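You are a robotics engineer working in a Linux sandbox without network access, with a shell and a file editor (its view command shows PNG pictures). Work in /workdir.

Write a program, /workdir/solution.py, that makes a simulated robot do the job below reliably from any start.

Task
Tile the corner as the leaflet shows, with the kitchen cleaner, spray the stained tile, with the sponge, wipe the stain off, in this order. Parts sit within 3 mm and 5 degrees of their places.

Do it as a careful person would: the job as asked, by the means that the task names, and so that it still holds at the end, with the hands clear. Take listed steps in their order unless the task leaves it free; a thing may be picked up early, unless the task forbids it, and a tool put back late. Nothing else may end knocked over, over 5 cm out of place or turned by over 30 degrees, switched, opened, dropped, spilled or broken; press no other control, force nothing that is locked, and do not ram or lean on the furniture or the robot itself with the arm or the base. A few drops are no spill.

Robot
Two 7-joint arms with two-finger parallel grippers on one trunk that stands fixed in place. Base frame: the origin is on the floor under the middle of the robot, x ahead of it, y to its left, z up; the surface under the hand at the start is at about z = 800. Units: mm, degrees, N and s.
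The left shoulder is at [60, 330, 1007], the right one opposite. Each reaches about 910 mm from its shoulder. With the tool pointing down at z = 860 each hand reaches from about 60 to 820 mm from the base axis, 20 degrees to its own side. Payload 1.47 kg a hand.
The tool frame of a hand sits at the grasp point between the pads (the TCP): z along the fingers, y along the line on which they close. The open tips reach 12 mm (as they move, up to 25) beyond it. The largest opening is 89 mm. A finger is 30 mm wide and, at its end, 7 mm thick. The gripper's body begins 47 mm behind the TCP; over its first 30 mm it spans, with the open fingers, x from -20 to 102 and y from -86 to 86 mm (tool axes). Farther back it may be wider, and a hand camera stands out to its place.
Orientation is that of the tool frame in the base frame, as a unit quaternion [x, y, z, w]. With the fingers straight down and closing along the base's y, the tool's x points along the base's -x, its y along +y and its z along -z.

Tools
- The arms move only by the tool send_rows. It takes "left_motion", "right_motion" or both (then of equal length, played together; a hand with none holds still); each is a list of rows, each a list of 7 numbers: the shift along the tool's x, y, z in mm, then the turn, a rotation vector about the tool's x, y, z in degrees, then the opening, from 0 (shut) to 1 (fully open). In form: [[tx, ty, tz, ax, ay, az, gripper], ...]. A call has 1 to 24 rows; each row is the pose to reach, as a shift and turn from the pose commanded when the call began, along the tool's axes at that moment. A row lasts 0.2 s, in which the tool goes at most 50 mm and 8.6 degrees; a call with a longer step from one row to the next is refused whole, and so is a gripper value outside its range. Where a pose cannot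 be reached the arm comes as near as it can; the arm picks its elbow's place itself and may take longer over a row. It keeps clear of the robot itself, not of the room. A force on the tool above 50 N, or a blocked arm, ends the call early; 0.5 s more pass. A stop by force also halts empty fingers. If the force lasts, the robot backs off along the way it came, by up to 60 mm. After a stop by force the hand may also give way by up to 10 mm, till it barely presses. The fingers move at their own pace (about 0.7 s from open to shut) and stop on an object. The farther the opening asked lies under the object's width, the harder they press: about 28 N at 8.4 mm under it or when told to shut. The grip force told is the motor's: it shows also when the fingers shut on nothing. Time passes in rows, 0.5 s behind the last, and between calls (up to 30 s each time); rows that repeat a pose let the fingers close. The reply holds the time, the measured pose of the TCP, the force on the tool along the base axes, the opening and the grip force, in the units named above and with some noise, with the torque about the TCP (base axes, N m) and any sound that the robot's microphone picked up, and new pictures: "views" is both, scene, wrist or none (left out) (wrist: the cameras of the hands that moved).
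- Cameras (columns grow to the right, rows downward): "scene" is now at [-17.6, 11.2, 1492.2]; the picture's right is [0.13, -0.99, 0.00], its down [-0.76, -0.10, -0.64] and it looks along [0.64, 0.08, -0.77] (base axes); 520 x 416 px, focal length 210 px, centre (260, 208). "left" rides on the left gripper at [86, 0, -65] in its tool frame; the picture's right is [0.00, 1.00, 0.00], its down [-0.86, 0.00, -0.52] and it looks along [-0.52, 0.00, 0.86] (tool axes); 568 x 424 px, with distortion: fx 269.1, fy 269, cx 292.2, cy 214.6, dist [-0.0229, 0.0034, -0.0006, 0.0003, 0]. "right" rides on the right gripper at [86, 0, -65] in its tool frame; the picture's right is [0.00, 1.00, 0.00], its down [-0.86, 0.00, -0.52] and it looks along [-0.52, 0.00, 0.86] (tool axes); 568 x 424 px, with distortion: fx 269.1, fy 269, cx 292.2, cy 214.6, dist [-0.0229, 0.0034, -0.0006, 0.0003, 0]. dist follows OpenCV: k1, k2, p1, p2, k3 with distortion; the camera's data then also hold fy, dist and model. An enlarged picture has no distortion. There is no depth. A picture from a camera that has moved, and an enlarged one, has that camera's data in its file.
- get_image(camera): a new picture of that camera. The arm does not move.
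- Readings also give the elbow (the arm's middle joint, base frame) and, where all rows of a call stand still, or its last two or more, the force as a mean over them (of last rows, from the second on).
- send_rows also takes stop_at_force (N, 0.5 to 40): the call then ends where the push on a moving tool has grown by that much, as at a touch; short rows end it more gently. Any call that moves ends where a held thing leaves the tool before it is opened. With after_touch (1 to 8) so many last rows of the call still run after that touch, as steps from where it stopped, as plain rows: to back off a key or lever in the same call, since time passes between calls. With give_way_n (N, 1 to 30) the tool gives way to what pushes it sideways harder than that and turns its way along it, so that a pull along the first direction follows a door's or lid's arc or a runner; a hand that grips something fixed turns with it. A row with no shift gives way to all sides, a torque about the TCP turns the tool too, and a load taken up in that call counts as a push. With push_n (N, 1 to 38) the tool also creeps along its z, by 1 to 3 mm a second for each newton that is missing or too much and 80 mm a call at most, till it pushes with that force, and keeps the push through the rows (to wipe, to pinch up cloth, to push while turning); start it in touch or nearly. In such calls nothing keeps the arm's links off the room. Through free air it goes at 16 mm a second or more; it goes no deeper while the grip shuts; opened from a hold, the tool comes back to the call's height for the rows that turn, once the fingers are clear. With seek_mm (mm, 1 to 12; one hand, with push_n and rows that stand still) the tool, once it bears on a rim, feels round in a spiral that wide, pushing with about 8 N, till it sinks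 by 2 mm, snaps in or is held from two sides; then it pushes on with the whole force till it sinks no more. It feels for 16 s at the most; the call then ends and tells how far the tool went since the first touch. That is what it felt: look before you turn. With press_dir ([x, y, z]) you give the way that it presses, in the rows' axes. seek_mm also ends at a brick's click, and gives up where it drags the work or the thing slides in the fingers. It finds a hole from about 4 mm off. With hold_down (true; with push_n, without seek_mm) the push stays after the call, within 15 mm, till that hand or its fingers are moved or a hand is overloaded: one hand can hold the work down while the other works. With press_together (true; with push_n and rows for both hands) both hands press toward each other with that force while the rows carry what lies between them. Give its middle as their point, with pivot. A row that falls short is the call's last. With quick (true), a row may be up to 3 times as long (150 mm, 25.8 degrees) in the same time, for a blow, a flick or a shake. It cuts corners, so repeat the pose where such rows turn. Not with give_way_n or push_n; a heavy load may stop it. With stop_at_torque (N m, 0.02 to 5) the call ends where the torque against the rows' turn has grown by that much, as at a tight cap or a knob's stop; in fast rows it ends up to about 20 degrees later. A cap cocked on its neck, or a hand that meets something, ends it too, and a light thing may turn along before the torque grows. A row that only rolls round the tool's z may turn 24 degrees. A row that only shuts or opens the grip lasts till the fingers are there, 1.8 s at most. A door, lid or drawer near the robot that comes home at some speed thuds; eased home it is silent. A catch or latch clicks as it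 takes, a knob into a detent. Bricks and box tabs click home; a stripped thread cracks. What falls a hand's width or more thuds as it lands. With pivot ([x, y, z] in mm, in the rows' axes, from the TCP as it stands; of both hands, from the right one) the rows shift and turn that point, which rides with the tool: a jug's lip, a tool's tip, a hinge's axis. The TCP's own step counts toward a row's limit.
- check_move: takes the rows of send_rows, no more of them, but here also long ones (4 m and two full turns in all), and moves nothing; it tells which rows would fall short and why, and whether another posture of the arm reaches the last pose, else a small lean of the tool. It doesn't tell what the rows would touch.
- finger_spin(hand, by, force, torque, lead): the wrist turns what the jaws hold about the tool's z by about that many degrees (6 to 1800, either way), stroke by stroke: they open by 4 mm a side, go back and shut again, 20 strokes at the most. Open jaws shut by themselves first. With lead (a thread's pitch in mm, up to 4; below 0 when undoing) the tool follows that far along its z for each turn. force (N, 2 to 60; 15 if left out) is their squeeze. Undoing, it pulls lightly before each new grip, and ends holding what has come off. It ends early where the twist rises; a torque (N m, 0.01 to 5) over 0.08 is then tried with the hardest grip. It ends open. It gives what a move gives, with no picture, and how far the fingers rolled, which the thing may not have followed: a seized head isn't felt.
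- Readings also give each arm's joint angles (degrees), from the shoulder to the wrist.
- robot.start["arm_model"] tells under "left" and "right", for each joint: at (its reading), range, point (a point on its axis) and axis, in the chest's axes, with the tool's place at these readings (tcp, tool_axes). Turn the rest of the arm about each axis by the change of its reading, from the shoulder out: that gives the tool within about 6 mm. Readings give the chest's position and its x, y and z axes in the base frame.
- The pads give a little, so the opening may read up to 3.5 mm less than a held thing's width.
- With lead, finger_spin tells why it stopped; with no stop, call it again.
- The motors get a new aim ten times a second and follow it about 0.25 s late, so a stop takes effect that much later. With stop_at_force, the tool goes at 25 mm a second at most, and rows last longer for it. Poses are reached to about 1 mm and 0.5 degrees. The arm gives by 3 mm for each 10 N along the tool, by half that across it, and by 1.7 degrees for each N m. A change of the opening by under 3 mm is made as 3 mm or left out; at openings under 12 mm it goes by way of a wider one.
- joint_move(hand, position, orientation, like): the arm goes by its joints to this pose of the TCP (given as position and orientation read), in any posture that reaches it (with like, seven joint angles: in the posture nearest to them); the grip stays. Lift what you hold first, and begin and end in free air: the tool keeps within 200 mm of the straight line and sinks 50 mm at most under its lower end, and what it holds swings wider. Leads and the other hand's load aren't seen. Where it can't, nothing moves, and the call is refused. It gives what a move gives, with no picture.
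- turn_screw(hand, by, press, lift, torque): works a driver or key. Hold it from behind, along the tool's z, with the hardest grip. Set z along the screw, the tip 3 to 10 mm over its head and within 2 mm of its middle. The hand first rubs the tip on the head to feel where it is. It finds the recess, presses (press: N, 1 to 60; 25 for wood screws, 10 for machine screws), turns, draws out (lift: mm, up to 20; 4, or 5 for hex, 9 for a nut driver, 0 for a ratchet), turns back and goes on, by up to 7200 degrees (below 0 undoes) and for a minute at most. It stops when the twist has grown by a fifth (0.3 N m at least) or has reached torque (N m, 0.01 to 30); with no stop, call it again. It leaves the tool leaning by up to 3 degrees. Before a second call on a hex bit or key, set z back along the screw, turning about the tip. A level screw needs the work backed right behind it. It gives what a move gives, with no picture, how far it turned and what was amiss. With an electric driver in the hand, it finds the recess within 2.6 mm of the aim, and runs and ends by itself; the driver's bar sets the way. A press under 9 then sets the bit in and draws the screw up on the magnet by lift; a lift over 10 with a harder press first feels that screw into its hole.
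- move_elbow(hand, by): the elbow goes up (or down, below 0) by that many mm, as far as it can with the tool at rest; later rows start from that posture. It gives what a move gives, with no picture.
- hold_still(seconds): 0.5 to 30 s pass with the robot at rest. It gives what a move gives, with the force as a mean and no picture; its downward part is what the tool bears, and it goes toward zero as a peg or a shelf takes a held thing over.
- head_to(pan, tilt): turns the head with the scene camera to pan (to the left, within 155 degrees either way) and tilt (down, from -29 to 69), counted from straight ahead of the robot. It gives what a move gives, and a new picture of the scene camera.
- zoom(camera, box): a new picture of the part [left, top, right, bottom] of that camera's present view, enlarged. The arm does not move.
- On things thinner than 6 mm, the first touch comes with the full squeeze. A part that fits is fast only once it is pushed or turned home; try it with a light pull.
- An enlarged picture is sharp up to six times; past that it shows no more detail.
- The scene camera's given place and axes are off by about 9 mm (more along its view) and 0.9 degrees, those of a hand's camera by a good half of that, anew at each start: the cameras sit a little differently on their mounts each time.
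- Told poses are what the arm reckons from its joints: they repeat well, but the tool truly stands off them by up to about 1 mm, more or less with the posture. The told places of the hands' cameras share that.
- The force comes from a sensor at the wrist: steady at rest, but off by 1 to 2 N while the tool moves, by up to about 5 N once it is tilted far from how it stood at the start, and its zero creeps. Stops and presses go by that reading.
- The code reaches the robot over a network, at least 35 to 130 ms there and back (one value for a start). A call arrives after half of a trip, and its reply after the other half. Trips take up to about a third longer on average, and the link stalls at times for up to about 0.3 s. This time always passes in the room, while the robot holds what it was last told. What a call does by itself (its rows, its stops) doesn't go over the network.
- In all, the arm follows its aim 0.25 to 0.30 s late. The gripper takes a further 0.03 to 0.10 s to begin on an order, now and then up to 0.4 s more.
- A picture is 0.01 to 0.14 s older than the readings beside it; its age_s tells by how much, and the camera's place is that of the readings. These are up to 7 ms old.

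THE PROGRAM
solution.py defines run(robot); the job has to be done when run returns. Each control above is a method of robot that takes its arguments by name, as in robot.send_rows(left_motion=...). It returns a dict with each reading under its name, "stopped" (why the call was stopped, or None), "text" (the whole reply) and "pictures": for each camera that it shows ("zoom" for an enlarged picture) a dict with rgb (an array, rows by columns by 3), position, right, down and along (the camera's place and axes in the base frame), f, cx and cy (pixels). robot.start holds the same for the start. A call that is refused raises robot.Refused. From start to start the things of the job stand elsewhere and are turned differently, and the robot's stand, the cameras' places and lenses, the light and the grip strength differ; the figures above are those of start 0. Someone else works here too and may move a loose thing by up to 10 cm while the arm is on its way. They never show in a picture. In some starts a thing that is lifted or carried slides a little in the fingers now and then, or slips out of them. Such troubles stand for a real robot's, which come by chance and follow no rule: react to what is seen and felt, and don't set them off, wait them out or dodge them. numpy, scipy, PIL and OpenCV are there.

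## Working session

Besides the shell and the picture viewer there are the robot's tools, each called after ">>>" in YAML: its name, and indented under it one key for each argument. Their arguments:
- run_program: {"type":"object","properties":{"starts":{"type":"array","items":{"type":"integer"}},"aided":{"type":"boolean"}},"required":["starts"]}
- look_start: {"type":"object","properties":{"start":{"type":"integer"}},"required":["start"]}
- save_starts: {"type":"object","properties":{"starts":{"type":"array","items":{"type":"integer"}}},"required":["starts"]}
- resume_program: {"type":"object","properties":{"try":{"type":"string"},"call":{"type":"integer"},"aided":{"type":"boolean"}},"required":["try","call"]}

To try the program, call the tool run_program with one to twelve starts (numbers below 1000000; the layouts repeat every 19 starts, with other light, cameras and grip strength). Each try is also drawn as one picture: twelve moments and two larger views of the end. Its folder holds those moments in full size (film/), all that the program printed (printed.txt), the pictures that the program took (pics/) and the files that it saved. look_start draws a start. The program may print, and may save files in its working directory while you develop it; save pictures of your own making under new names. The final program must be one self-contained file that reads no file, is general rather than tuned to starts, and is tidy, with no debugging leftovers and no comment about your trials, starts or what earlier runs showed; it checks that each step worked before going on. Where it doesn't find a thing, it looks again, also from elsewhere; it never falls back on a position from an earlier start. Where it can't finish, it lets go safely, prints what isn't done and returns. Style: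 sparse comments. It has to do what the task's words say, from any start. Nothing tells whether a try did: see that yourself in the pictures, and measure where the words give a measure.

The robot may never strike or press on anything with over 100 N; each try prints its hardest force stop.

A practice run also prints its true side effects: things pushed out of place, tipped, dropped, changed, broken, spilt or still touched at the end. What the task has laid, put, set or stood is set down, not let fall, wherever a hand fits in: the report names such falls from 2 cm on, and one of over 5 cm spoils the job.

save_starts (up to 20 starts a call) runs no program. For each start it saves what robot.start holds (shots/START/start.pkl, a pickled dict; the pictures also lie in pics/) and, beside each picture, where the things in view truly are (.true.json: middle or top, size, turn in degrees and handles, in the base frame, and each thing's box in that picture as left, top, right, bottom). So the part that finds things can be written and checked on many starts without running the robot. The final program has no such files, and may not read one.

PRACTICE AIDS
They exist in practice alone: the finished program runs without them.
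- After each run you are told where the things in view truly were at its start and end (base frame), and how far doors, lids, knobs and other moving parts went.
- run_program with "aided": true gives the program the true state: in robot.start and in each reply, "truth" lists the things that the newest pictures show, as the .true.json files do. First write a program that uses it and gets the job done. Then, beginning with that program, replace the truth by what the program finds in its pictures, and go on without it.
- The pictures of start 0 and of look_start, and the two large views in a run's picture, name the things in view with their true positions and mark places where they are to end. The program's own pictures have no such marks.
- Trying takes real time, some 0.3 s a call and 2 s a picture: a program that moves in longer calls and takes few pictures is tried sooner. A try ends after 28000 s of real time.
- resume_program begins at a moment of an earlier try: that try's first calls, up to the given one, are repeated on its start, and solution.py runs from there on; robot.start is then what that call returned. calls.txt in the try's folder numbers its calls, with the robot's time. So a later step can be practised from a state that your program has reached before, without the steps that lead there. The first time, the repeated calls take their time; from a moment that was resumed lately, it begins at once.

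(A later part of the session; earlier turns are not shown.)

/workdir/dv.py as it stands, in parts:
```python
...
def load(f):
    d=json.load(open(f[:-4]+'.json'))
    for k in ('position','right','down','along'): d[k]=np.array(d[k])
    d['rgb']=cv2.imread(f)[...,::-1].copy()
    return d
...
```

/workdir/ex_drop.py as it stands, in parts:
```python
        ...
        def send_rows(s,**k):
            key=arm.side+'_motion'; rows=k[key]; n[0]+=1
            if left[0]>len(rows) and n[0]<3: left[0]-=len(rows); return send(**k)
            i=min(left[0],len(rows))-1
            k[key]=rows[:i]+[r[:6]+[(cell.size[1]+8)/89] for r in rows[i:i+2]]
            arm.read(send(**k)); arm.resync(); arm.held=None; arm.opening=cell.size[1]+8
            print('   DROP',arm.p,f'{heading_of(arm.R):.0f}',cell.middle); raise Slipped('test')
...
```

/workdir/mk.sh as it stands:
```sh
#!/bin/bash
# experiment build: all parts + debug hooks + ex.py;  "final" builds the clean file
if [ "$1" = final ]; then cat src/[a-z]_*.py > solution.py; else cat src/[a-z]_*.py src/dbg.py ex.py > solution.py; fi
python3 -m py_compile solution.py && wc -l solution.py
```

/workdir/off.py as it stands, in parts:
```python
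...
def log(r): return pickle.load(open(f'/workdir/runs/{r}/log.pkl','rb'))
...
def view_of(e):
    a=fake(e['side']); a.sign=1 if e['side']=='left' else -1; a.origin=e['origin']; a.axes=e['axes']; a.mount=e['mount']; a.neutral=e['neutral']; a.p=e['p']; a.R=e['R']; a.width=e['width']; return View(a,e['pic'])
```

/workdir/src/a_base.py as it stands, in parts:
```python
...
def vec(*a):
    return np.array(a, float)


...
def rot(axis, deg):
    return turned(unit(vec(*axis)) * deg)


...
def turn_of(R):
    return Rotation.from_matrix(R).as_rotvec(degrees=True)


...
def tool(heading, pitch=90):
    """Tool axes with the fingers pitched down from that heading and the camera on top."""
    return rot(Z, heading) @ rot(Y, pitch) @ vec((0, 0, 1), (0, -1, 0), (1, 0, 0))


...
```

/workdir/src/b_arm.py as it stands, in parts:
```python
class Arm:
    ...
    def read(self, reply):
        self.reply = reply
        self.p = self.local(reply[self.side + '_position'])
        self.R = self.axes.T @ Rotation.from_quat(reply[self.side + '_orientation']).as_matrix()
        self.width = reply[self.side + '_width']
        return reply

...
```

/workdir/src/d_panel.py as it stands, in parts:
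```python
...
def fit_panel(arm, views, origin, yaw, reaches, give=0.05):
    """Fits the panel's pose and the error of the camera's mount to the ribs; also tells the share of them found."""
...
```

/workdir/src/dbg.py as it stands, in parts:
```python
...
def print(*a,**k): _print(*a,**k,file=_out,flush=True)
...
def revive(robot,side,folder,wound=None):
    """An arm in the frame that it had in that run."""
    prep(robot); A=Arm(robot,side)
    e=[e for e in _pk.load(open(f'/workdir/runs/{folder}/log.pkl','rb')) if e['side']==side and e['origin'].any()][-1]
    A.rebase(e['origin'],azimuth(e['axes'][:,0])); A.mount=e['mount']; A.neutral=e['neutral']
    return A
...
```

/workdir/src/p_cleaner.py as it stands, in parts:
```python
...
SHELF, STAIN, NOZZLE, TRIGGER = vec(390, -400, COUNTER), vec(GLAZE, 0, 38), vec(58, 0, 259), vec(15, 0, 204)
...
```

View /workdir/v/a.png

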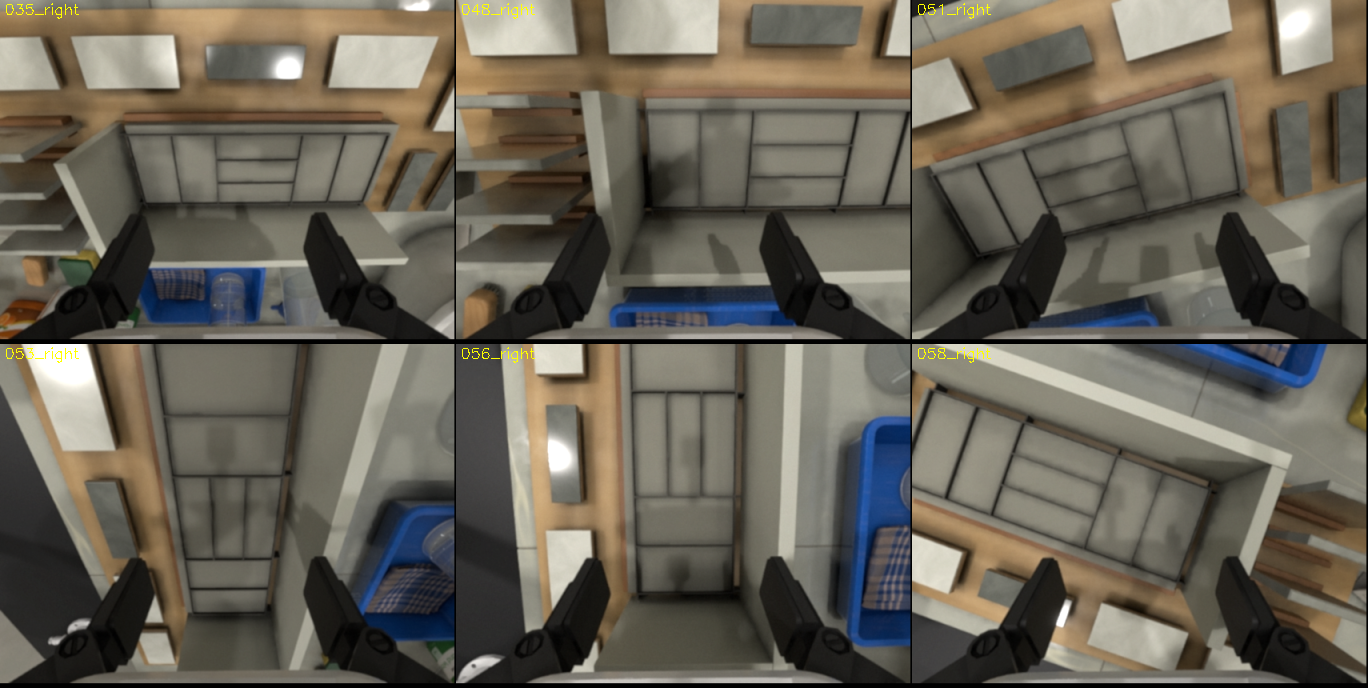

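```bash
cd /workdir; grep -h "register True" runs/0[6-8]*/dbg.txt | python3 -c "
import sys,re,numpy as np
M=[]
for l in sys.stdin:
    m=re.findall(r'\[([^\]]*)\]',l); M.append([float(x) for x in m[1].split()])
M=np.unique(np.array(M),axis=0); print(len(M)); print(M.std(0).round(2), abs(M).max(0)); print(np.sort(np.linalg.norm(M[:,:3],axis=1))[-12:].round(1))
"
python3 - <<'E'
exec(open('/workdir/off.py').read())
L=log('089_start291')
for ids in (range(7,13),range(14,20)):
    V=[view_of(L[i]) for i in ids]
    a=V[0].arm
    for v in V: v.arm=a
    a.mount=L[ids[-1]]['mount'].copy()
    o,y,s=fit_panel(a,V,vec(401,60,834.8),0,(14,9,5,3))
    o,y,s=fit_panel(a,V,o,y,(2,1.5)); print(o,y,s,a.mount)
E
sed -n '/tile_walls TILED/,$p' runs/089_start280/dbg.txt | tail -8 >/dev/null; tail -40 runs/089_start280/calls.txt | cut -c1-260
```

```text
137
[3.99 2.88 5.55 0.32 0.3  0.32] [10.6  7.4 13.2  0.8  0.9  0.8]
[11.4 11.4 11.7 11.7 11.8 12.  12.3 12.5 13.3 13.8 14.4 15.5]
[400.43  65.8  834.78] 0.2253634889177197 0.7943722943722944 [ 11.76   1.91 -18.06  -0.5   -0.21  -0.02]
[400.78  65.58 834.78] -0.021183401984962706 0.8051948051948052 [ 11.32   2.19 -17.91  -0.56  -0.18   0.2 ]
435 884.2 s send_rows
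436 885.6 s send_rows
437 886.7 s send_rows
438 887.6 s send_rows
439 889.7 s send_rows
440 890.7 s send_rows
441 893.0 s send_rows
442 893.2 s get_image
443 895.2 s send_rows
444 895.4 s get_image
445 899.2 s joint_move
446 901.7 s send_rows
447 905.4 s send_rows
448 907.2 s send_rows
449 908.3 s send_rows
450 913.0 s send_rows
451 917.3 s send_rows
452 917.4 s get_image
453 919.1 s send_rows
454 923.6 s send_rows
455 925.4 s send_rows
456 927.5 s send_rows
457 929.4 s send_rows
458 931.6 s send_rows
459 933.2 s send_rows
460 935.2 s send_rows
461 937.0 s send_rows
462 938.1 s send_rows
463 939.8 s send_rows
464 942.7 s send_rows
465 944.3 s hold_still
466 946.2 s send_rows
467 947.3 s send_rows
468 949.8 s send_rows
469 951.1 s send_rows
470 953.6 s send_rows
471 954.7 s send_rows
472 956.2 s send_rows
473 957.8 s send_rows
474 962.1 s send_rows
```

```bash
cd /workdir; cat src/dbg.py | head -80; cat ex_all.py; python3 - <<'E'
import pickle,numpy as np
np.set_printoptions(precision=0,suppress=True,linewidth=170)
Q=pickle.load(open('/workdir/runs/089_start280/q.pkl','rb'))
print(len(Q)); 
for q in Q[-26:]: print(q)
E
```

```text
import pickle as _pk, time as _tm
np.set_printoptions(precision=1,suppress=True,linewidth=190)
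LOG=[]; TRUTH=[[]]
_out=open('dbg.txt','w'); _print=print
def print(*a,**k): _print(*a,**k,file=_out,flush=True)
def _look(self):
    rep=self.robot.get_image(camera=self.side); TRUTH[0]=rep.get('truth') or []
    LOG.append(dict(side=self.side,pic=rep['pictures'][self.side],p=self.p,R=self.R,width=self.width,origin=self.origin,axes=self.axes,mount=self.mount,neutral=self.neutral,truth=rep.get('truth'),tag=TAG[-1],clock=self.reply['clock']))
    return View(self,rep['pictures'][self.side])
Arm.look=_look
TAG=['']
def _fmt(r):
    if isinstance(r,(tuple,list)): return '('+' '.join(_fmt(x) for x in r)+')'
    if isinstance(r,np.ndarray): return str(r) if r.ndim==1 else 'R'
    if isinstance(r,(float,np.floating)): return f'{r:.2f}'
    return str(r) if isinstance(r,(int,bool,str,np.bool_,type(None))) else type(r).__name__
def _trace(name,owner=None,show=None):
    f=getattr(owner,name) if owner else globals().get(name)
    if f is None: return
    def g(*a,**k):
        TAG.append(name)
        try: r=f(*a,**k)
        except Exception as e:
            A=a[0]; print(' '*len(TAG)+name,'RAISED',repr(e),*([A.p,'q',np.round(A.reply[A.side+'_joint angles']).astype(int).tolist(),A.reply['clock']] if isinstance(A,Arm) else [])); raise
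        finally: TAG.pop()
        print(' '*len(TAG)+name,show(r,*a,**k) if show else _fmt(r)); return r
    setattr(owner,name,g) if owner else globals().__setitem__(name,g)
def tr(A,name,near):
    ts=[t for t in A.robot.get_image(camera=A.side).get('truth') or [] if name in t['name']]
    if ts:
        t=min(ts,key=lambda t:np.linalg.norm(A.local(t['centre'])-near)); return f"TRUE {A.local(t['centre'])-near} {t.get('yaw')} {t.get('tilt')} {t.get('foot_top_z')}"
def qs(A): return 'q'+str(np.round(A.reply[A.side+'_joint angles']).astype(int).tolist()).replace(' ','')+f" t{A.reply['clock']}"
_feel=Arm.feel
def _f(self,way,expected,*a,**k):
    s=self.aim; TAG.append('feel')
    try: r=_feel(self,way,expected,*a,**k)
    finally: TAG.pop()
    if TAG[-1]!='probe': print(' '*len(TAG)+f' feel {bool(r)} {(self.p-s)@way-expected:.1f}',end='')
    return r
Arm.feel=_f
_trace('probe',Arm,lambda r,A,p,*a,**k:f'{_fmt(r)} for {p}')
_trace('register',None,lambda r,A,*a:f'{r} {A.side} {A.origin} {azimuth(A.axes[:,0]):.2f} {A.mount} {qs(A)}')
_trace('spot_panel'); _trace('loose_tiles'); _trace('pick_tile',None,lambda r,A,*a:f'{A.p} w {A.width} {qs(A)}')
_trace('lay_tile',None,lambda r,A,*a:qs(A)); _trace('seat_tile'); _trace('tile_floor',None,lambda r,A,*a:f'{r.middle} ======')
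for _n in 'spot_standing stain spot_sponge spot_cleaner seat_skirting sight_skirting'.split(): _trace(_n)
_trace('pick_skirting',None,lambda r,A,*a:f'{_fmt(r)} w {A.width} {qs(A)}'); _trace('stand_skirting',None,lambda r,A,s,*a:f'{s.foot} {qs(A)}')
_touch=Arm.touch
def _to(self,goal,*a,**k):
    r=_touch(self,goal,*a,**k)
    if TAG[-1] in ('stand_skirting','pick_tile','pick_skirting') and (r or TAG[-1]=='stand_skirting'): print(' '*len(TAG)+f' touch {bool(r)} {self.p-goal} F{self.force}')
    return r
Arm.touch=_to
def prep(robot):
    if 'arm_model' not in robot.start:
        s=_pk.load(open('/workdir/shots/10/start.pkl','rb'))
        for k in ('arm_model','chest axes','chest position'): robot.start[k]=s[k]
VERB=[0]
_follow=Arm.follow
def _fo(self,way,*a,**k):
    r=_follow(self,way,*a,**k)
    if VERB[0]: print('      .',r,self.p,'F',self.force,'w',self.width,'M',self.reply[self.side+'_moment'])
    return r
Arm.follow=_fo
def revive(robot,side,folder,wound=None):
    """An arm in the frame that it had in that run."""
    prep(robot); A=Arm(robot,side)
    e=[e for e in _pk.load(open(f'/workdir/runs/{folder}/log.pkl','rb')) if e['side']==side and e['origin'].any()][-1]
    A.rebase(e['origin'],azimuth(e['axes'][:,0])); A.mount=e['mount']; A.neutral=e['neutral']
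    return A
for _n in 'take_cleaner set_cleaner squeeze scrub wipe_stain'.split(): _trace(_n,None,lambda r,A,*a:f'{_fmt(r)} {A.p} w {A.width} {A.reply[A.side+"_finger_force"]} F {A.force} {qs(A)}')
_trace('sight_cleaner',None,lambda r,A,*a:f'{_fmt(r)} {qs(A)}'); _trace('sight_sponge')
_trace('spot_held',None,lambda r,v,f,B:r and f'{(r[0]+B@rot(Y,r[1])@TRIGGER-f-B@TRIGGER)@B} {r[1]:.1f}')
_trace('carry_cleaner',None,lambda r,A,g,s,t:f'angle {g.angle:.0f} {s.yaw:.0f}->{t[1]:.0f} ---')
_read=Arm.read; QLOG=[]
def _rd(self,reply):
    r=_read(self,reply); self.force=vec(*reply[self.side+'_ft_force'])@self.axes; QLOG.append((reply['clock'],self.side,reply[self.side+'_joint angles'],TAG[-1] if TAG else '')); return r
Arm.read=_rd

_grip=Arm.grip
def _gr(self,o):
_run=run
for _n in 'tile_walls clean_tile find_work tile_floors spray_stain'.split(): _trace(_n,None,lambda r,A,*a,_n=_n:('TILED ' if _n=='tile_walls' else '')+qs(A))
def run(robot):
  try: _run(robot)
  except Exception as e:
    import traceback; print(traceback.format_exc()); _print('FAILED',repr(e))
  finally:
    _pk.dump(LOG,open('log.pkl','wb')); _pk.dump(QLOG,open('q.pkl','wb'))
434
(907.2, 'right', [134.5, -29.9, -71.7, 153.2, -133.4, 67.1, 132.5], 'take_cleaner')
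(908.3, 'right', [131.5, -33.2, -68.1, 153.1, -131.7, 67.0, 128.2], 'take_cleaner')
(913.0, 'right', [153.4, -26.3, -59.2, 128.9, -50.5, 73.9, 109.3], 'spray_stain')
(917.3, 'left', [19.8, -37.3, -40.0, 157.0, 47.9, 88.6, -72.0], 'spray_stain')
(919.1, 'right', [153.5, -26.4, -59.4, 128.5, -49.3, 73.9, 108.7], 'spray_stain')
(923.6, 'left', [27.5, -39.4, -26.6, 165.3, 64.8, 74.4, -73.5], 'squeeze')
(925.4, 'left', [27.3, -39.6, -26.7, 165.4, 64.7, 74.8, -72.8], 'squeeze')
(927.5, 'left', [27.2, -39.5, -26.9, 165.3, 64.5, 75.1, -72.4], 'squeeze')
(929.4, 'left', [27.2, -39.4, -27.1, 165.2, 64.5, 75.5, -72.2], 'squeeze')
(931.6, 'left', [27.0, -39.4, -27.3, 165.2, 64.4, 75.8, -71.8], 'squeeze')
(933.2, 'left', [26.9, -39.4, -27.5, 165.1, 64.3, 76.2, -71.5], 'squeeze')
(935.2, 'left', [26.8, -39.4, -27.7, 165.2, 64.2, 76.4, -71.3], 'squeeze')
(937.0, 'left', [26.7, -39.4, -27.9, 165.0, 64.1, 76.8, -70.9], 'squeeze')
(938.1, 'left', [26.9, -39.4, -27.6, 165.1, 64.3, 76.3, -71.5], 'squeeze')
(939.8, 'left', [20.0, -35.0, -40.7, 156.6, 48.8, 90.0, -72.0], 'squeeze')
(942.7, 'left', [29.8, -42.4, -14.9, 125.5, 11.6, 95.0, -80.1], 'spray_stain')
(944.3, 'left', [29.8, -42.4, -14.9, 125.5, 11.6, 95.0, -80.1], 'spray_stain')
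(946.2, 'left', [22.5, -39.7, -25.0, 106.6, -16.7, 109.8, -92.9], '')
(947.3, 'right', [152.4, -28.4, -52.8, 119.3, -46.6, 85.1, 103.9], '')
(949.8, 'right', [124.6, -43.8, -55.3, 149.9, -122.0, 67.7, 111.1], '')
(951.1, 'right', [132.3, -35.1, -68.4, 153.0, -131.6, 68.1, 126.4], '')
(953.6, 'right', [134.3, -33.1, -71.1, 153.1, -132.9, 68.0, 129.3], '')
(954.7, 'right', [134.2, -33.1, -70.9, 153.1, -132.7, 68.0, 129.2], '')
(956.2, 'right', [127.8, -39.7, -58.4, 160.5, -126.5, 74.0, 125.5], '')
(957.8, 'right', [122.4, -53.8, -38.4, 149.4, -107.3, 76.0, 97.3], '')
(962.1, 'right', [110.7, -79.0, -17.9, 96.7, -45.4, 154.3, -25.5], '')
```

```bash
cd /workdir; cat src/q_sponge.py; cat src/n_skirting.py
```

```text
SPONGE, LEAFLET_EDGE = (90, 60, 32), -440


def sight_sponge(arm, near):
    """The middle of the sponge's top and its yaw."""
    for offset in ((0, 0, 0), (-20, 110, 0), (-20, -110, 0), (110, 0, 0), (-110, 0, 0)):
        p = near + offset
        for _ in range(4):
            view = arm.look_from(*gaze(p, tool(arm.bearing(p), 45), 380), height=260)
            found = spot_sponge(view, p, (190, 190))
            if found is None:
                break
            old, p = p, found[0]
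            if np.linalg.norm(p - old) < 25:
                return found
    raise Trouble('the sponge was not found')


def sponge_hold(arm, top, yaw, cleaner):
    """The hand's pose on the sponge: tipped back, which lifts the camera over the wall, and leaning off the cleaner and the leaflet."""
    away = (top - cleaner) * (1, 1, 0)
    bearing = arm.bearing(top) - 45
    heading = bearing + wrap(yaw - bearing, 180)
    wrist = top - level(heading) * 150
    R = leaning(Y, np.clip((LEAFLET_EDGE + 75 - wrist[1]) / 3.5, 0, 16)) @ tool(heading, 65)
    R = leaning(unit(away), np.clip((150 - np.linalg.norm(away)) / 2.5, 0, 12)) @ R
    return top - Z * 20 - R[:, 2] * tip(45), R


def scrub(arm):
    """Rubs the end of the sponge to and fro over the stain."""
    R = tool(0, 65)
    p = vec(GLAZE - SPONGE[0] / 2, 0, TILE + 4 + SPONGE[2] - 20) - R[:, 2] * tip(45)
    arm.hop(p - X * 16, R, height=190)
    if not arm.feel(X, 16, 14, force=3):
        raise Slipped('the sponge did not meet the tile')
    for _ in range(2):
        strokes = [(0, 35, 0), (0, -35, 0), (0, -35, 11), (0, 35, 11), (0, 35, 22), (0, -35, 22), (0, 0, 0)]
        start = vec(arm.aim[0], *p[1:])
        arm.follow([(start + d, R) for d in strokes], step=18, push_n=6, press_dir=(R.T @ X).tolist())
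    arm.go(p - X * 30 + Z * 20, R, step=15)
    arm.shift(-X * 5)


def wipe_stain(arm, sponge, cleaner):
    """Takes the sponge, scrubs the stain and lays the sponge back, till it is seen lying there."""
    near, wiped = sponge.p, False
    for _ in range(7):
        sponge.p, sponge.yaw = sight_sponge(arm, near)
        if wiped and sponge.is_at(*sponge.home, 180):
            return
        p, R = sponge_hold(arm, sponge.p, sponge.yaw, cleaner.p)
        try:
            arm.hop(p + Z * 45, R, 74, height=190)
            if arm.touch(p, force=8, step=5) or not (arm.grip(42) and arm.held):
                raise Slipped('the sponge could not be taken')
            sponge.taken()
            arm.shift(Z * 45, step=10)
            if not wiped:
                scrub(arm)
                wiped = True
            near, yaw = sponge.home
            turn = rot(Z, wrap(yaw - sponge.yaw, 180))
            arm.set_down(near + turn @ (p - sponge.p), turn @ R, 30)
        except Slipped:
            near = vec(*arm.p[:2], (TILE if on_panel(arm.p) else COUNTER) + SPONGE[2])
            arm.let_go()
    raise Trouble('the sponge could not be handled')


def stain_left(arm):
    view = arm.look_from(vec(-70, 0, 105), tool(180))
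    return stain(view, vec(GLAZE, 0, SEATED_TOP - HEIGHT / 2), vec(-Y, Z, -X).T)


def clean_tile(right, left):
    cleaner, sponge = Thing(SHELF), Thing(vec(240, -335, COUNTER + SPONGE[2]))
    for _ in range(3):
        spray_stain(right, left, cleaner)
        wipe_stain(right, sponge, cleaner)
        right_skirting(right, Slot(vec(BACK, 0, RIB), -X, Y))
        if stain_left(right) < STAINED:
            return
    raise Trouble('the stain would not come off')


RACK, LENGTH, HEIGHT, THICK, SEATED_TOP = vec(-66, -302, 81), 113, 105, 9, 90.5
STAINED = 50


@dataclass
class Slot:
    """A slot at the foot of a wall. Its tile is fed, leaning `out`, into the end that lies toward `along`."""
    foot: np.ndarray
    out: np.ndarray
    along: np.ndarray
    filled: bool = False

    @property
    def edge(self):
        return self.foot + self.out * THICK + Z * (SEATED_TOP - RIB)

    def upright(self, arm):
        """The steepest hand that reaches the slot."""
        hands = [tool(azimuth(self.out) - 90, pitch) for pitch in (90, 75, 60, 50)]
        return next((R for R in hands if arm.spare(self.foot + Z * 140, R) > 15), hands[-1])

    def hemmed(self, slots):
        return any(slot.filled and np.allclose(slot.foot, self.foot + self.along * PITCH) for slot in slots)


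def sight_skirting(arm, near):
    """The middle of the top edge of the foremost tile in the rack, its yaw, and whether it is stained."""
    arm.unwind()
    for offset in ((0, 0, 0), (-40, 20, 20), (50, -20, 0), (0, 70, 30), (0, -70, 30)):
        p = near + offset
        for _ in range(3):
            view = arm.look_from(p + vec(-50, 0, 64), tool(180))
            found = spot_standing(view, vec(*p[:2], RACK[2]), (110, 80))
            if found is None:
                break
            middle, R = found
            old, p = p, vec(*(middle - R[:, 2] * THICK / 2)[:2], RACK[2])
            if np.linalg.norm(p - old) < 15:
                return p, azimuth(-R[:, 2]), stain(view, middle, R) > STAINED
    raise Trouble('no skirting tile was found in the rack')


def pick_skirting(arm, top, R):
    """Takes a tile by its upper edge; returns where the middle of its lower edge is in the tool's axes, or None."""
    p = top - Z * (12 - 8 * abs(R[2, 0])) - R[:, 2] * tip(THICK)
    arm.hop(p + Z * 25, R, 25, height=p[2] + 50)
    if arm.touch(p, force=6, step=4) or abs(arm.grip(0) - THICK) > 3.5:
        arm.grip(25)
        arm.shift(Z * 40)
        return None
    return R.T @ (top - Z * HEIGHT - arm.p)


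def stand_skirting(arm, slot, upright, hold, hemmed):
    """Lowers the tile's edge along the wall, dips one corner into the slot, feeds it to the slot's end and lets it slide home."""
    def pose(along, out, up, roll=0):
        M = leaning(n, 7) @ leaning(u, roll)
        corner = slot.foot + u * (LENGTH / 2 + along) + n * out + Z * up
        return corner - M @ (u * LENGTH / 2 - n * THICK / 2 + upright @ hold), M @ upright

    u, n = slot.along, slot.out
    room, roll = (0, 1.5) if hemmed else (1.5, 2.5)
    high = WALL_TOP + 18 - (upright @ hold)[2]
    arm.shift(Z * 30, step=12)
    arm.follow([(vec(*arm.aim[:2], high), arm.aim_R), (vec(*(slot.foot + n * 68 - upright @ hold)[:2], high), upright)], step=25, turn=6)
    for nudge, press in ((0, 1.5), (1.5, 2.5), (0, 3.5), (-1.5, 3.5), (3, 3.5)):
        # A touch on the floor tiles tells how far the tile hangs out of the fingers.
        arm.go(slot.foot + n * 38 + Z * (TILE - RIB + 14) - upright @ hold, upright, step=25, turn=6)
        if not arm.feel(-Z, 14, 4):
            raise Slipped('the skirting tile is not in the hand')
        hold = upright.T @ vec(*(upright @ hold)[:2], TILE + 0.4 - arm.p[2])
        arm.follow([(arm.aim + Z * 12, upright), pose(nudge + room, 12, 14), pose(nudge + room, 4, 13)], step=10, turn=3)
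        arm.resync()
        arm.follow([pose(nudge + room, -press, 12), pose(nudge - 2.5, -press, 7)], step=2)
        if not arm.touch(*pose(nudge - 2.5, -press, -2.5), force=4) or arm.p[2] < pose(0, 0, -1.2)[0][2]:
            arm.follow([pose(nudge - 2.5, -0.3, -3), pose(nudge - 2.5, -0.3, -7.5, roll), pose(nudge + 2.5, -0.3, -7.5, roll)], step=1, turn=0.7)
            arm.grip(14)
            arm.shift(Z * 40, step=10)
            return
        arm.follow([pose(nudge, 0, 18), pose(nudge, 15, 20)], step=4)
    raise Trouble('a skirting tile would not go into its slot')


def right_skirting(arm, slot):
    """Brings the shut fingers close to the tile's glaze, so that it tips back if it leans out."""
    n = slot.out
    R = leaning(n, 25) @ slot.upright(arm)
    front = slot.edge + n * 9 - Z * 12 - R[:, 2] * tip(0)
    arm.follow([(front + n * 20 + Z * 45, R), (front + n * 20, R)], 0, step=20)
    arm.touch(front, step=2)
    arm.go(front + n * 4, step=1)
    arm.go(front + n * 15 + Z * 60, step=15)


def seat_skirting(arm, slot):
    """Feels whether the tile is down, and drags it off a divider that it rests on; False if the slot is empty."""
    R, u, edge = leaning(slot.out, 25) @ slot.upright(arm), slot.along, slot.edge + slot.out * 6
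    for attempt in range(6):
        height = arm.probe(edge, R, 22, 8)
        if height is None:
            return False
        if height < SEATED_TOP + 2.5:
            right_skirting(arm, slot)
            return True
        ahead, behind = (arm.probe(edge + way * 30, R, 25, 8) or 0 for way in (u, -u))
        downhill = u * np.sign(behind - ahead + rot(Z, 120 * attempt)[1, 0])
        arm.drag(arm.aim + (u - downhill) * 30 - Z * 20, downhill * 30, R)
    raise Trouble('a skirting tile would not sink into its slot')


def tile_walls(arm):
    slots = [*(Slot(vec(BACK, i * PITCH, RIB), -X, Y * (i or 1)) for i in (0, 1, -1)), Slot(vec(0, SIDE, RIB), Y, -X)]
    near, failures = RACK, 0
    while not all(slot.filled for slot in slots):
        top, yaw, stained = sight_skirting(arm, near)
        slot = next((slot for slot in slots[not stained:] if not slot.filled), slots[0])
        upright, near = slot.upright(arm), top
        try:
            hold = pick_skirting(arm, top, rot(Z, 180 + yaw - azimuth(slot.out)) @ upright)
            if hold is None:
                raise Slipped('a skirting tile could not be taken')
            stand_skirting(arm, slot, upright, hold, slot.hemmed(slots))
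        except Slipped:
            failures += 1
            if failures > 6:
                raise
            continue
        if not seat_skirting(arm, slot):
            raise Trouble('a skirting tile does not sit in its slot')
        slot.filled, near = True, top + X * 48
```

```bash
cd /workdir; cat > ex.py <<'E'
def run(robot):
    L=revive(robot,'left','089_start280'); Rr=revive(robot,'right','089_start280')
    B = rot(Z, np.degrees(np.arcsin((Rr.origin[1] - 75) / 350))) @ rot(Y, 50)
    tipped = STAIN - B @ (NOZZLE + X * 190)
    Q = B @ tool(-90, 20)
    q = tipped + B @ TRIGGER - Q[:, 2] * 10
    g=(q - Q[:, 2] * 120 + Z * 100, tool(-100, 70))
    L.opening=76
    rows=L.rows([g],40,8)
    motion = [[*(L.aim_R.T @ (p - L.aim)).tolist(), *turn_of(L.aim_R.T @ R).tolist(), 0.85] for p, R, _ in rows]
    _print(robot.check_move(left_motion=motion)['text'])
    r=robot.send_rows(left_motion=motion,views='scene'); L.read(r)
    _print(r['text']); _print(L.p,g[0],turn_of(L.R.T@g[1]))
E
./mk.sh
```

```text
1626 solution.py
```

>>> resume_program:
  try: "089_start280"
  call: 463

```text
start 280: the program ran to its end; ended at 943 s after 2 calls; force stops 0; side effects: none; picture: runs/090_start280/film.png
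truly, at the start (base frame, mm): white floor tile middle [285.0, 385.0, 824.0], turned 0.0 degrees; white floor tile middle [258.0, 255.0, 824.0], turned -90.0 degrees; white floor tile middle [258.0, -39.0, 824.0], turned -90.0 degrees; white floor tile middle [258.0, -186.0, 824.0], turned -90.0 degrees; grey floor tile middle [432.0, 365.0, 824.0], turned 0.0 degrees; grey floor tile middle [432.0, 435.0, 824.0], turned 0.0 degrees; grey floor tile middle [258.0, 108.0, 824.0], turned -90.0 degrees; skirting tile middle [479.0, -186.0, 863.0], turned -90.0 degrees; stained tile middle [335.0, -186.0, 863.0], turned -90.0 degrees; skirting tile middle [383.0, -186.0, 863.0], turned -90.0 degrees; skirting tile middle [431.0, -186.0, 863.0], turned -90.0 degrees; kitchen cleaner middle [819.0, -347.0, 935.0], turned 4.0 degrees; sponge middle [728.0, -227.0, 816.0]; corner panel middle [406.0, 110.0, 873.0], turned -90.0 degrees; tiling board middle [355.0, 90.0, 816.0], turned -90.0 degrees; blue nozzle middle [728.0, 123.0, 1068.0], turned to 0.0 degrees (shut 0.0, open 90.0)
truly, at the end (base frame, mm): white floor tile middle [400.0, 261.0, 840.0], turned 180.0 degrees; white floor tile middle [400.0, 203.0, 840.0], turned 180.0 degrees; white floor tile middle [400.0, -29.0, 840.0], turned 0.0 degrees; white floor tile middle [400.0, 29.0, 840.0], turned 0.0 degrees; grey floor tile middle [439.0, 116.0, 840.0], turned -90.0 degrees; grey floor tile middle [400.0, 116.0, 840.0], turned -90.0 degrees; grey floor tile middle [362.0, 116.0, 840.0], turned -90.0 degrees; skirting tile middle [400.0, -65.0, 873.0], turned 180.0 degrees; stained tile middle [465.0, 116.0, 873.0], turned -90.0 degrees; skirting tile middle [465.0, 232.0, 873.0], turned -90.0 degrees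; skirting tile middle [465.0, 0.0, 873.0], turned -90.0 degrees; kitchen cleaner middle [206.0, 84.0, 982.0], turned -174.0 degrees; sponge middle [728.0, -227.0, 816.0]; kitchen cleaner trigger middle [296.0, 94.0, 1016.0], turned to -0.0 degrees (shut 0.0, open 20.0); tiling board middle [355.0, 90.0, 816.0], turned -90.0 degrees; corner panel middle [406.0, 110.0, 873.0], turned -90.0 degrees
truly, parts that move: blue nozzle turns from 0 (shut) to 90 (open) degrees: 0 at the start, 0 to 0 on the way, 0 at the end; blue trigger turns from 0 (shut) to 30 (open) degrees: -0 at the start, -0 to -0 on the way, -0 at the end; kitchen cleaner trigger turns from 0 (shut) to 20 (open) degrees: -0 at the start, -0 to 20 on the way, -0 at the end; soap dispenser pump slides from 0 (shut) to 13 (open) mm: -0 at the start, -0 to -0 on the way, -0 at the end
every row is in reach
clock: 942.9
left_position: [290.5, 216.8, 1145.5]
left_orientation: [-0.633, 0.755, -0.109, -0.134]
left_ft_force: [0.5, 0.4, 0.2]
left_moment: [-0.05, 0.07, -0.04]
left_width: 75.7
left_finger_force: 0.0
left_joint angles: [29.2, -44.2, -12.6, 126.0, 10.9, 94.2, -79.1]
left_elbow: [-81.0, 421.9, 1253.1]
right_position: [177.4, 80.7, 980.8]
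right_orientation: [0.976, 0.058, 0.21, -0.012]
right_ft_force: [0.0, 0.2, -7.5]
right_moment: [-0.04, -0.03, -0.03]
right_width: 55.6
right_finger_force: 24.7
right_joint angles: [153.3, -26.6, -59.2, 128.7, -49.5, 73.9, 108.5]
right_elbow: [176.0, -338.0, 1280.9]
left joints allow a turn about the tool's z of: [200.0, -300.0]
chest position: [-0.0, -0.2, 1007.1]
chest axes: [[1.0, 0.0, 0.0], [0.0, 1.0, 0.0001], [0.0, -0.0001, 1.0]]
[-110.5  101.5  310.5] [-110.7  103.1  309.7] [0.3 0.1 0.1]
```

```bash
cd /workdir; for d in runs/08[79]_start*; do s=${d##*start}; echo -n "$s L$((s%19)) "; python3 - $d <<'E'
import pickle,sys,numpy as np
Q=pickle.load(open(sys.argv[1]+'/q.pkl','rb'))
S=[q[2] for q in Q if q[3]=='squeeze']
print(*(np.round([S[0],S[-2]]).astype(int).tolist() if S else ()))
E
done; python3 -c "
import pickle;s=pickle.load(open('/workdir/shots/10/start.pkl','rb'));print(s['arm_model']['left']['range'])"; cat src/m_floor.py
```

```text
247 L0 [19, -48, -25, 171, 64, 72, -69] [19, -48, -26, 171, 64, 73, -69]
249 L2 [22, -6, -18, 139, 70, 90, -82] [21, -5, -19, 138, 70, 92, -81]
255 L8 [38, -8, -29, 141, 67, 90, -83] [38, -8, -30, 141, 67, 91, -82]
257 L10 [54, -23, -41, 151, 63, 78, -78] [54, -23, -42, 151, 63, 80, -77]
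258 L11 [41, -19, -29, 150, 65, 84, -81] [40, -19, -30, 150, 65, 86, -79]
259 L12 [41, -20, -30, 151, 65, 84, -81] [41, -20, -30, 151, 65, 86, -79]
261 L14 [25, -40, -24, 166, 66, 75, -74] [25, -39, -26, 165, 65, 77, -72]
263 L16 [43, -17, -42, 147, 69, 78, -80] [43, -16, -43, 146, 69, 81, -79]
264 L17 
265 L18 [31, 2, -19, 131, 66, 98, -85] [30, 2, -19, 130, 66, 99, -83]
266 L0 [20, -49, -26, 171, 64, 71, -69] [19, -48, -27, 171, 63, 73, -68]
278 L12 [54, -23, -41, 151, 62, 79, -78] [54, -23, -41, 151, 63, 80, -77]
280 L14 [28, -39, -27, 165, 65, 74, -74] [27, -39, -28, 165, 64, 76, -72]
281 L15 [39, -32, -32, 159, 64, 76, -76] [39, -32, -33, 159, 64, 78, -75]
282 L16 [41, -16, -40, 146, 68, 80, -80] [41, -14, -41, 145, 68, 82, -79]
283 L17 [34, 1, -22, 131, 66, 97, -84] [33, 2, -22, 130, 66, 99, -82]
284 L18 [35, 2, -23, 131, 66, 97, -85] [34, 2, -23, 130, 66, 99, -83]
285 L0 [20, -49, -25, 171, 65, 71, -69] [19, -49, -26, 171, 64, 72, -67]
286 L1 [39, -20, -28, 151, 65, 85, -81] [39, -19, -28, 150, 65, 86, -79]
287 L2 [24, -6, -20, 139, 70, 89, -83] [24, -6, -21, 139, 70, 91, -81]
288 L3 [24, -6, -21, 139, 70, 89, -83] [24, -5, -21, 139, 70, 91, -82]
289 L4 [31, -41, -29, 166, 64, 72, -72] [30, -41, -30, 165, 63, 73, -71]
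290 L5 [19, -49, -25, 171, 64, 72, -69] [19, -48, -26, 171, 64, 73, -68]
291 L6 
[[-175.0, 175.0], [-116.0, 118.0], [-175.0, 175.0], [-3.0, 181.0], [-175.0, 175.0], [-95.0, 178.0], [-175.0, 175.0]]
WHITE, GREY = (113, 55), (113, 35.7)
TILE, SUPPLY, DEPTH = 10, -6, 9.5
BOARD = vec(*[(x, y, 0) for x in (-135, 20) for y in (0, 140, -140, 290)], (-135, -290, 0))
LANE = vec(-115, 70, 0)


@dataclass(eq=False)
class Cell:
    """A floor cell. Its tile is fed, tipped by `roll`, into the corner that lies toward `along` and `across`."""
    hand: str
    size: tuple
    middle: np.ndarray
    along: np.ndarray
    across: np.ndarray
    heading: float
    roll: float

    def tipped(self, pitch):
        return leaning(self.along, pitch) @ leaning(self.across, self.roll) @ tool(self.heading)

    def misses(self, p, F):
        """From the two ends of a tile with this top and these axes to where they belong."""
        half = F[:, 0] * np.sign(F[:, 0] @ self.along) * 45
        return vec(*[(self.middle + s * (self.along * 45 - half) - p) * (1, 1, 0) for s in (1, -1)])

    def holds(self, p, F, margin):
        return np.linalg.norm(self.misses(p, F), axis=1).max() < margin and p[2] < TILE + 7


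CELLS = [Cell('right', WHITE, -Y * 145, X, Y, 180, 25), Cell('right', WHITE, -Y * 87, X, Y, 180, 8),
         Cell('left', WHITE, Y * 87, X, Y, -180, 7), Cell('left', WHITE, Y * 145, X, Y, -180, 8),
         Cell('left', GREY, X * PITCH / 3, -Y, -X, -90, 26), Cell('left', GREY, X * 0, -Y, -X, -90, 10),
         Cell('right', GREY, -X * PITCH / 3, Y, -X, 90, 10)]


def loose_tiles(view, size, centre, half, step):
    """Tiles of this size that lie level beside the panel, as (middle of the top, yaw), the clearest first."""
    found = sorted(((*item, kind) for kind in (WHITE, GREY)
                    for item in rectangles(view, kind, centre, half, range(0, 180, 6), glazed, step)), key=lambda item: -item[0])
    tiles = []
    for i, (score, p, yaw, kind) in enumerate(found):
        rival = any(np.linalg.norm(p - other[1]) < 30 for other in found[:i])
        if kind == size and score > 0.45 and not rival and not on_panel(p):
            p, R, share = fit_face([view], size, p, rot(Z, yaw), (10, 0.1, 0.1, 30))
            if share.mean() > 0.6 and -25 < p[2] < 30:
                tiles.append((p, azimuth(R[:, 0])))
    return tiles


def tile_guesses(arm, size):
    """Where tiles of this size seem to lie: on the arm's own side, the nearest first, else anywhere."""
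    across = []
    for x, y, heading in ((-45, 245, 90), (-90, 40, 110), (-50, 290, 30), (-90, -100, 90), (-120, 200, 150)):
        centre = vec(x, y * arm.sign, SUPPLY)
        view = arm.look_from(*gaze(centre, tool(-heading * arm.sign, 62), 340))
        for p, yaw in sorted(loose_tiles(view, size, centre, (170, 230), 2), key=lambda tile: tile[0][1] * arm.sign):
            if (p[1] - 65) * arm.sign > 0:
                yield p, yaw
            else:
                across.append((p, yaw))
    yield from across


def tile_hold(arm, p, yaw):
    """The hand's axes for a tile: the way round that suits the wrist, and leaning away from the rack."""
    middle = arm.bearing(p) - 65 * arm.sign
    return leaning(-X, 4 * (p[1] < SIDE - 50)) @ tool(middle + wrap(yaw - middle, 180))


def sight_tile(arm, size, p, yaw):
    """Hovers over a supposed tile till it lies right under the hand; None if there is none."""
    for _ in range(4):
        if arm.spare(p + Z * 165, tile_hold(arm, p, yaw)) < 5:
            return None
        view = arm.look_from(p + Z * 112, tile_hold(arm, p, yaw), size[1] + 16)
        tiles = loose_tiles(view, size, p, (100, 100), 1.5)
        if not tiles:
            return None
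        old, (p, yaw) = p, min(tiles, key=lambda tile: np.linalg.norm(tile[0] - p))
        if np.linalg.norm((p - old)[:2]) < 15:
            return view, p, yaw
    return None


def pick_tile(arm, size, guesses):
    """Takes a tile by its long sides; returns where the middle of its top is in the tool's axes, and where it lay."""
    arm.unwind()
    for guess in guesses:
        sighting = sight_tile(arm, size, *guess)
        if sighting is None:
            continue
        view, p, yaw = sighting
        R = tile_hold(arm, p, yaw)
        # The narrow tiles lie by the basin: held off their middle, they keep the camera clear of it.
        hold = vec(25 * (size == GREY), 0, tip(size[1]) - DEPTH)
        top = arm.probe(p - R[:, 0] * hold[0], R, beyond=7, wary=True)
        if top is None or abs(top - p[2]) > 7:
            continue
        p, face, _ = fit_face([view], size, vec(*p[:2], top), rot(Z, yaw), (0.01, 0.1, 0.1, 30))
        R = tile_hold(arm, p, azimuth(face[:, 0]))
        arm.go(p - R @ (hold + Z * (DEPTH + 5)), R)
        arm.grip(size[1] + 7)
        if arm.feel(R[:, 2], DEPTH + 5, 0, force=7, step=3):
            hold[2] = (p - arm.p) @ R[:, 2]
        if hold[2] < tip(size[1]) - 4 and abs(arm.grip(0) - size[1]) < 3.5:
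            return hold, (p, yaw)
        arm.grip(size[1] + 6)
        arm.shift(Z * 30)
    return None, None


def lay_tile(arm, cell, hold):
    """Dips a corner of the tile into its cell, feels for the two ribs there and lets it down."""
    (length, width), u, v = cell.size, cell.along, cell.across
    flat, R = tool(cell.heading), cell.tipped(6.5 if cell.roll < 15 else 9)
    corner = hold + flat.T @ (u * length / 2 + v * width / 2 - Z * TILE)
    p = cell.middle + u * (length / 2 - 3) + v * (width / 2 - 2 - 3.5 * np.tan(np.radians(cell.roll))) + Z * 1.5 - R @ corner
    clear = v * 60 * (cell.roll > 15)
    above = vec(*(p + clear)[:2], 70)
    arm.go(vec(*(arm.aim - arm.aim_R[:, 2] * 65)[:2], 70), step=10)
    x, y = min(arm.aim[0], -20), arm.aim[1]
    lane = vec(x, y if u[1] and y > -100 else above[1], 70)
    arm.follow([(vec(x, y, 70), arm.aim_R), (lane, flat), (above, flat), (p + clear * 0.3 + Z * 24, R), (p + Z * 14, R)], step=25)
    arm.go(p + Z * 9, step=5)
    arm.feel(-Z, 10.5, 3, force=3)
    arm.shift(Z * 1.8)
    arm.feel(u, 3.5, force=3, step=0.6)
    arm.feel(v, 2.5, 4, force=3, step=0.6)
    arm.grip(width + 4)
    arm.shift(-arm.R[:, 2] * 25, step=10)


def slide_tile(arm, points, by):
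    """Drags a tile by the first of these points on it that the hand gets at."""
    for point, heading in product(points, (90, 180)):
        p, R = point + Z * tip(0), tool(-heading * arm.sign)
        if hand_clear(p, R, 0) and hand_clear(p + by, R, 0):
            arm.hop(p + Z * 90, R, 0, 125)
            arm.drag(p, by, R)
            arm.shift(Z * 50)
            return


def seat_tile(arm, cell):
    """Feels whether the tile lies flat in its cell, and drags it off a rib that it rests on; False if it does not get there."""
    R, u, v = cell.tipped(5.5), cell.along, cell.across
    top, room = cell.middle + Z * TILE, abs(u) * 45 + abs(v) * (cell.size[1] / 2 - 14)
    for attempt in range(5):
        if attempt or arm.aim[2] > 90:
            arm.hop(top - R[:, 2] * 120, R, 0, 125)
        heights = [arm.probe(top + d, R, 12, 6, wary=True) for d in (0, -u * 42, v * cell.size[1] * 0.33)]
        arm.shift(-R[:, 2] * 90, step=30)
        if None in heights or max(heights) > TILE + 8:
            return False
        middle, end, side = heights
        if max(heights) < TILE + 2.2 and np.ptp(heights) < 0.9:
            return True
        downhill = unit(u * (end - middle) / 0.37 + v * (middle - side) / 0.33 + rot(Z, 90 * attempt) @ (u + v) * 0.5)
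        slide_tile(arm, [top + np.clip(-d * downhill, -room, room) for d in (45, 30, 15, 0)], downhill * 10)
    return False


def tile_glaze(colour):
    """Either kind is bluer or much lighter than the panel."""
    return glazed(colour) & ((colour[..., 1] < -0.02) | (colour[..., 0] > 0.25))


def lies_well(p, F):
    return not on_panel(p) and F[2, 2] > 0.99


def sight_stray(arm, size, near, empty):
    """The middle and axes of the top of a tile that is astray about that place, or of any loose one if `near` is None."""
    def laid(face):
        return any(cell.holds(*face, 5) for cell in CELLS if cell not in empty)

    for centre in BOARD if near is None else vec(*near[:2], RIB) + vec((0, 0, 0), (-80, 0, 0), (0, 100, 0), (0, -100, 0)):
        arm.unwind()
        view = arm.look_from(*gaze(centre, tool(-90 * arm.sign, 65), 270))
        faces = [face for face in tilted_faces(view, size, centre, (110, 110), tile_glaze) if not laid(face)]
        for p, F in sorted(faces, key=lambda face: np.linalg.norm(face[0] - centre)):
            second = arm.look_from(*gaze(p, tool(arm.bearing(p) - 140 * arm.sign, 75), 230))
            p, F, share = fit_face([view, second], size, p, F, (10, 10, 10, 30))
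            astray = near is None or not lies_well(p, F) or p[2] < SUPPLY - 5 or np.linalg.norm((p - near)[:2]) < 50
            if astray and share.min() > 0.4 and share.mean() > 0.65 and not laid((p, F)):
                return p, F
    return None


def stray_holds(arm, size, p, F, rests):
    """For several places along a stray tile, how the hand best takes it to an empty support, as (taking, putting, support)."""
    F = F @ rot(Z, 180 * (F[2, 0] < 0))
    roll, holds = np.degrees(np.arctan2(F[2, 1], F[2, 2])), []
    for along in (min(300 * F[2, 0], 25), 40, -40):
        choices = []
        for pitch, flip, (rest, yaw) in product((0, 20, -20, 35, -35), (0, 180), rests):
            R = F @ rot(X, -0.2 * roll) @ rot(Y, pitch) @ tool(flip)
            q = p + F @ (along, 0, -TILE / 2) + R[:, 2] * (DEPTH - TILE / 2 - tip(size[1]))
            turn = tile_hold(arm, rest, yaw) @ tool(flip).T @ F.T
            poses = (q, R), (rest + turn @ (q - p), turn @ R)
            twist = abs(wrap(heading_of(R) - arm.bearing(q) + 20 * arm.sign))
            if abs(roll) < 52 and twist < 150 and all(hand_clear(*pose, size[1]) and arm.spare(*pose) > 30 for pose in poses):
                choices.append((abs(pitch) + twist / 10 + np.linalg.norm(rest - p) / 20, *poses, (rest, yaw)))
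        holds += [choice[1:] for choice in sorted(choices, key=lambda choice: choice[0])[:1]]
    return holds


def put_back(arm, size, taking, putting):
    """Takes a stray tile to a support; False if a finger is held up beside it."""
    q, R = taking
    arm.hop(q - R[:, 2] * 100, R, size[1] + 7)
    arm.go(q - R[:, 2] * 22, step=20)
    arm.feel(R[:, 2], 22, 0, force=6, step=2)
    shallow = arm.p - q
    if np.linalg.norm(shallow) > 8 or abs(arm.grip(0) - size[1]) > 4:
        arm.grip(size[1] + 7)
        arm.shift(-R[:, 2] * 100, step=20)
        return False
    arm.follow([(arm.aim - R[:, 2] * 10 + Z * 8, R), (arm.aim - R[:, 2] * 60 + Z * 20, R)], step=10)
    arm.set_down(putting[0] + putting[1] @ R.T @ shallow, putting[1], height=125)
    return True


def drag_stray(arm, cell, p, F):
    """Drags a tile that lies on the panel toward its cell."""
    misses = cell.misses(p, F)
    end = np.linalg.norm(misses, axis=1).argmax()
    way, by = F[:, 0] * np.sign(F[:, 0] @ cell.along) * (1 - 2 * end), misses[end]
    points = [p + way * d for d in (40, 25, 10, 0, -20) if d < 5 or np.linalg.norm(misses[0] - misses[1]) > 5]
    slide_tile(arm, points, unit(by) * min(np.linalg.norm(by) + 3, 40))


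def push_stray(arm, size, p, F, first):
    """Pushes a tile on the board slantwise toward the free lane in front of the panel, with one pad on its end."""
    off = (p - p.clip(-vec(BACK, -SIDE, 0), vec(BACK, -SIDE, 0))) * (1, 1, 0)
    across = level(azimuth(F[:, 0]) + 90)
    aside = across * np.clip((unit(off) * 58 - off) @ across, -35, 35)
    for end in vec(first, -first) * np.sign((p - LANE) @ F[:, 0]):
        out = unit(F[:, 0] * (end, end, 0))
        R, by = leaning(out, 15) @ tile_hold(arm, p, azimuth(across)), aside - out * 45
        pad = R @ (0, 44.5 * np.sign(R[:, 1] @ out), tip(89))
        q = p + F @ (end * size[0] / 2, 0, -TILE / 2) + out * 5 - Z * 2 - pad
        if all(hand_clear(point + Z * 5, R, 89) and arm.spare(point + Z * 110, R) > 5 for point in (q, q + by)):
            arm.hop(q + Z * 90, R, 89, 125)
            arm.go(q + Z * 25, step=20)
            if arm.feel(-Z, 25, 0, force=5, step=2):
                arm.shift(Z * 1.5)
            arm.touch(arm.aim + by, force=10, step=2.5)
            arm.follow([(arm.aim - unit(by) * 4, R), (arm.aim - unit(by) * 4 + Z * 60, R)], step=12)
            return


def recover_tile(arm, empty, near, rests, awkward):
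    """Gets a stray tile into a cell, or to where it can be picked up; returns that cell, or else that place."""
    size, takes, pushes, seatings = empty[0].size, 0, 0, 0
    cells = [cell for cell in empty if cell.size == size and cell.hand == arm.side]
    for _ in range(20):
        stray = sight_stray(arm, size, near, empty)
        if stray is None:
            break
        near, F = stray
        if lies_well(near, F) and not awkward:
            return None, (near, azimuth(F[:, 0]))
        cell = min(cells, key=lambda cell: np.linalg.norm(cell.misses(near, F)))
        holds = stray_holds(arm, size, near, F, rests)
        try:
            arm.unwind()
            if cell.holds(near, F, 3.5) and seatings < 2:
                seatings += 1
                if seat_tile(arm, cell):
                    return cell, None
            elif takes < len(holds):
                taking, putting, rest = holds[takes]
                takes += 1
                if put_back(arm, size, taking, putting):
                    return None, rest
            elif on_panel(near):
                takes = 0
                drag_stray(arm, cell, near, F)
            else:
                pushes, takes = pushes + 1, 0
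                push_stray(arm, size, near, F, 1 if pushes % 3 else -1)
        except Trouble:
            near = arm.p if np.linalg.norm((arm.p - near)[:2]) > 90 else near
            arm.withdraw()
    return None, None


def tile_floor(arm, empty, rests):
    """Lays a tile that is meant for the first empty cell; returns the cell in which it ends."""
    cell, guess = empty[0], None
    for _ in range(8):
        hold, near = None, guess and guess[0]
        try:
            hold, home = pick_tile(arm, cell.size, [guess] if guess else tile_guesses(arm, cell.size))
            if hold is not None:
                if cell.size == WHITE and abs(home[0][2] - SUPPLY) < 2:
                    rests.append(home)
                lay_tile(arm, cell, hold)
                if seat_tile(arm, cell):
                    return cell
                near = cell.middle
        except Trouble:
            near = arm.p
            arm.withdraw()
        filled, guess = recover_tile(arm, empty, near, rests, awkward=hold is None)
        if filled:
            return filled
    raise Trouble('a floor cell could not be filled')
```

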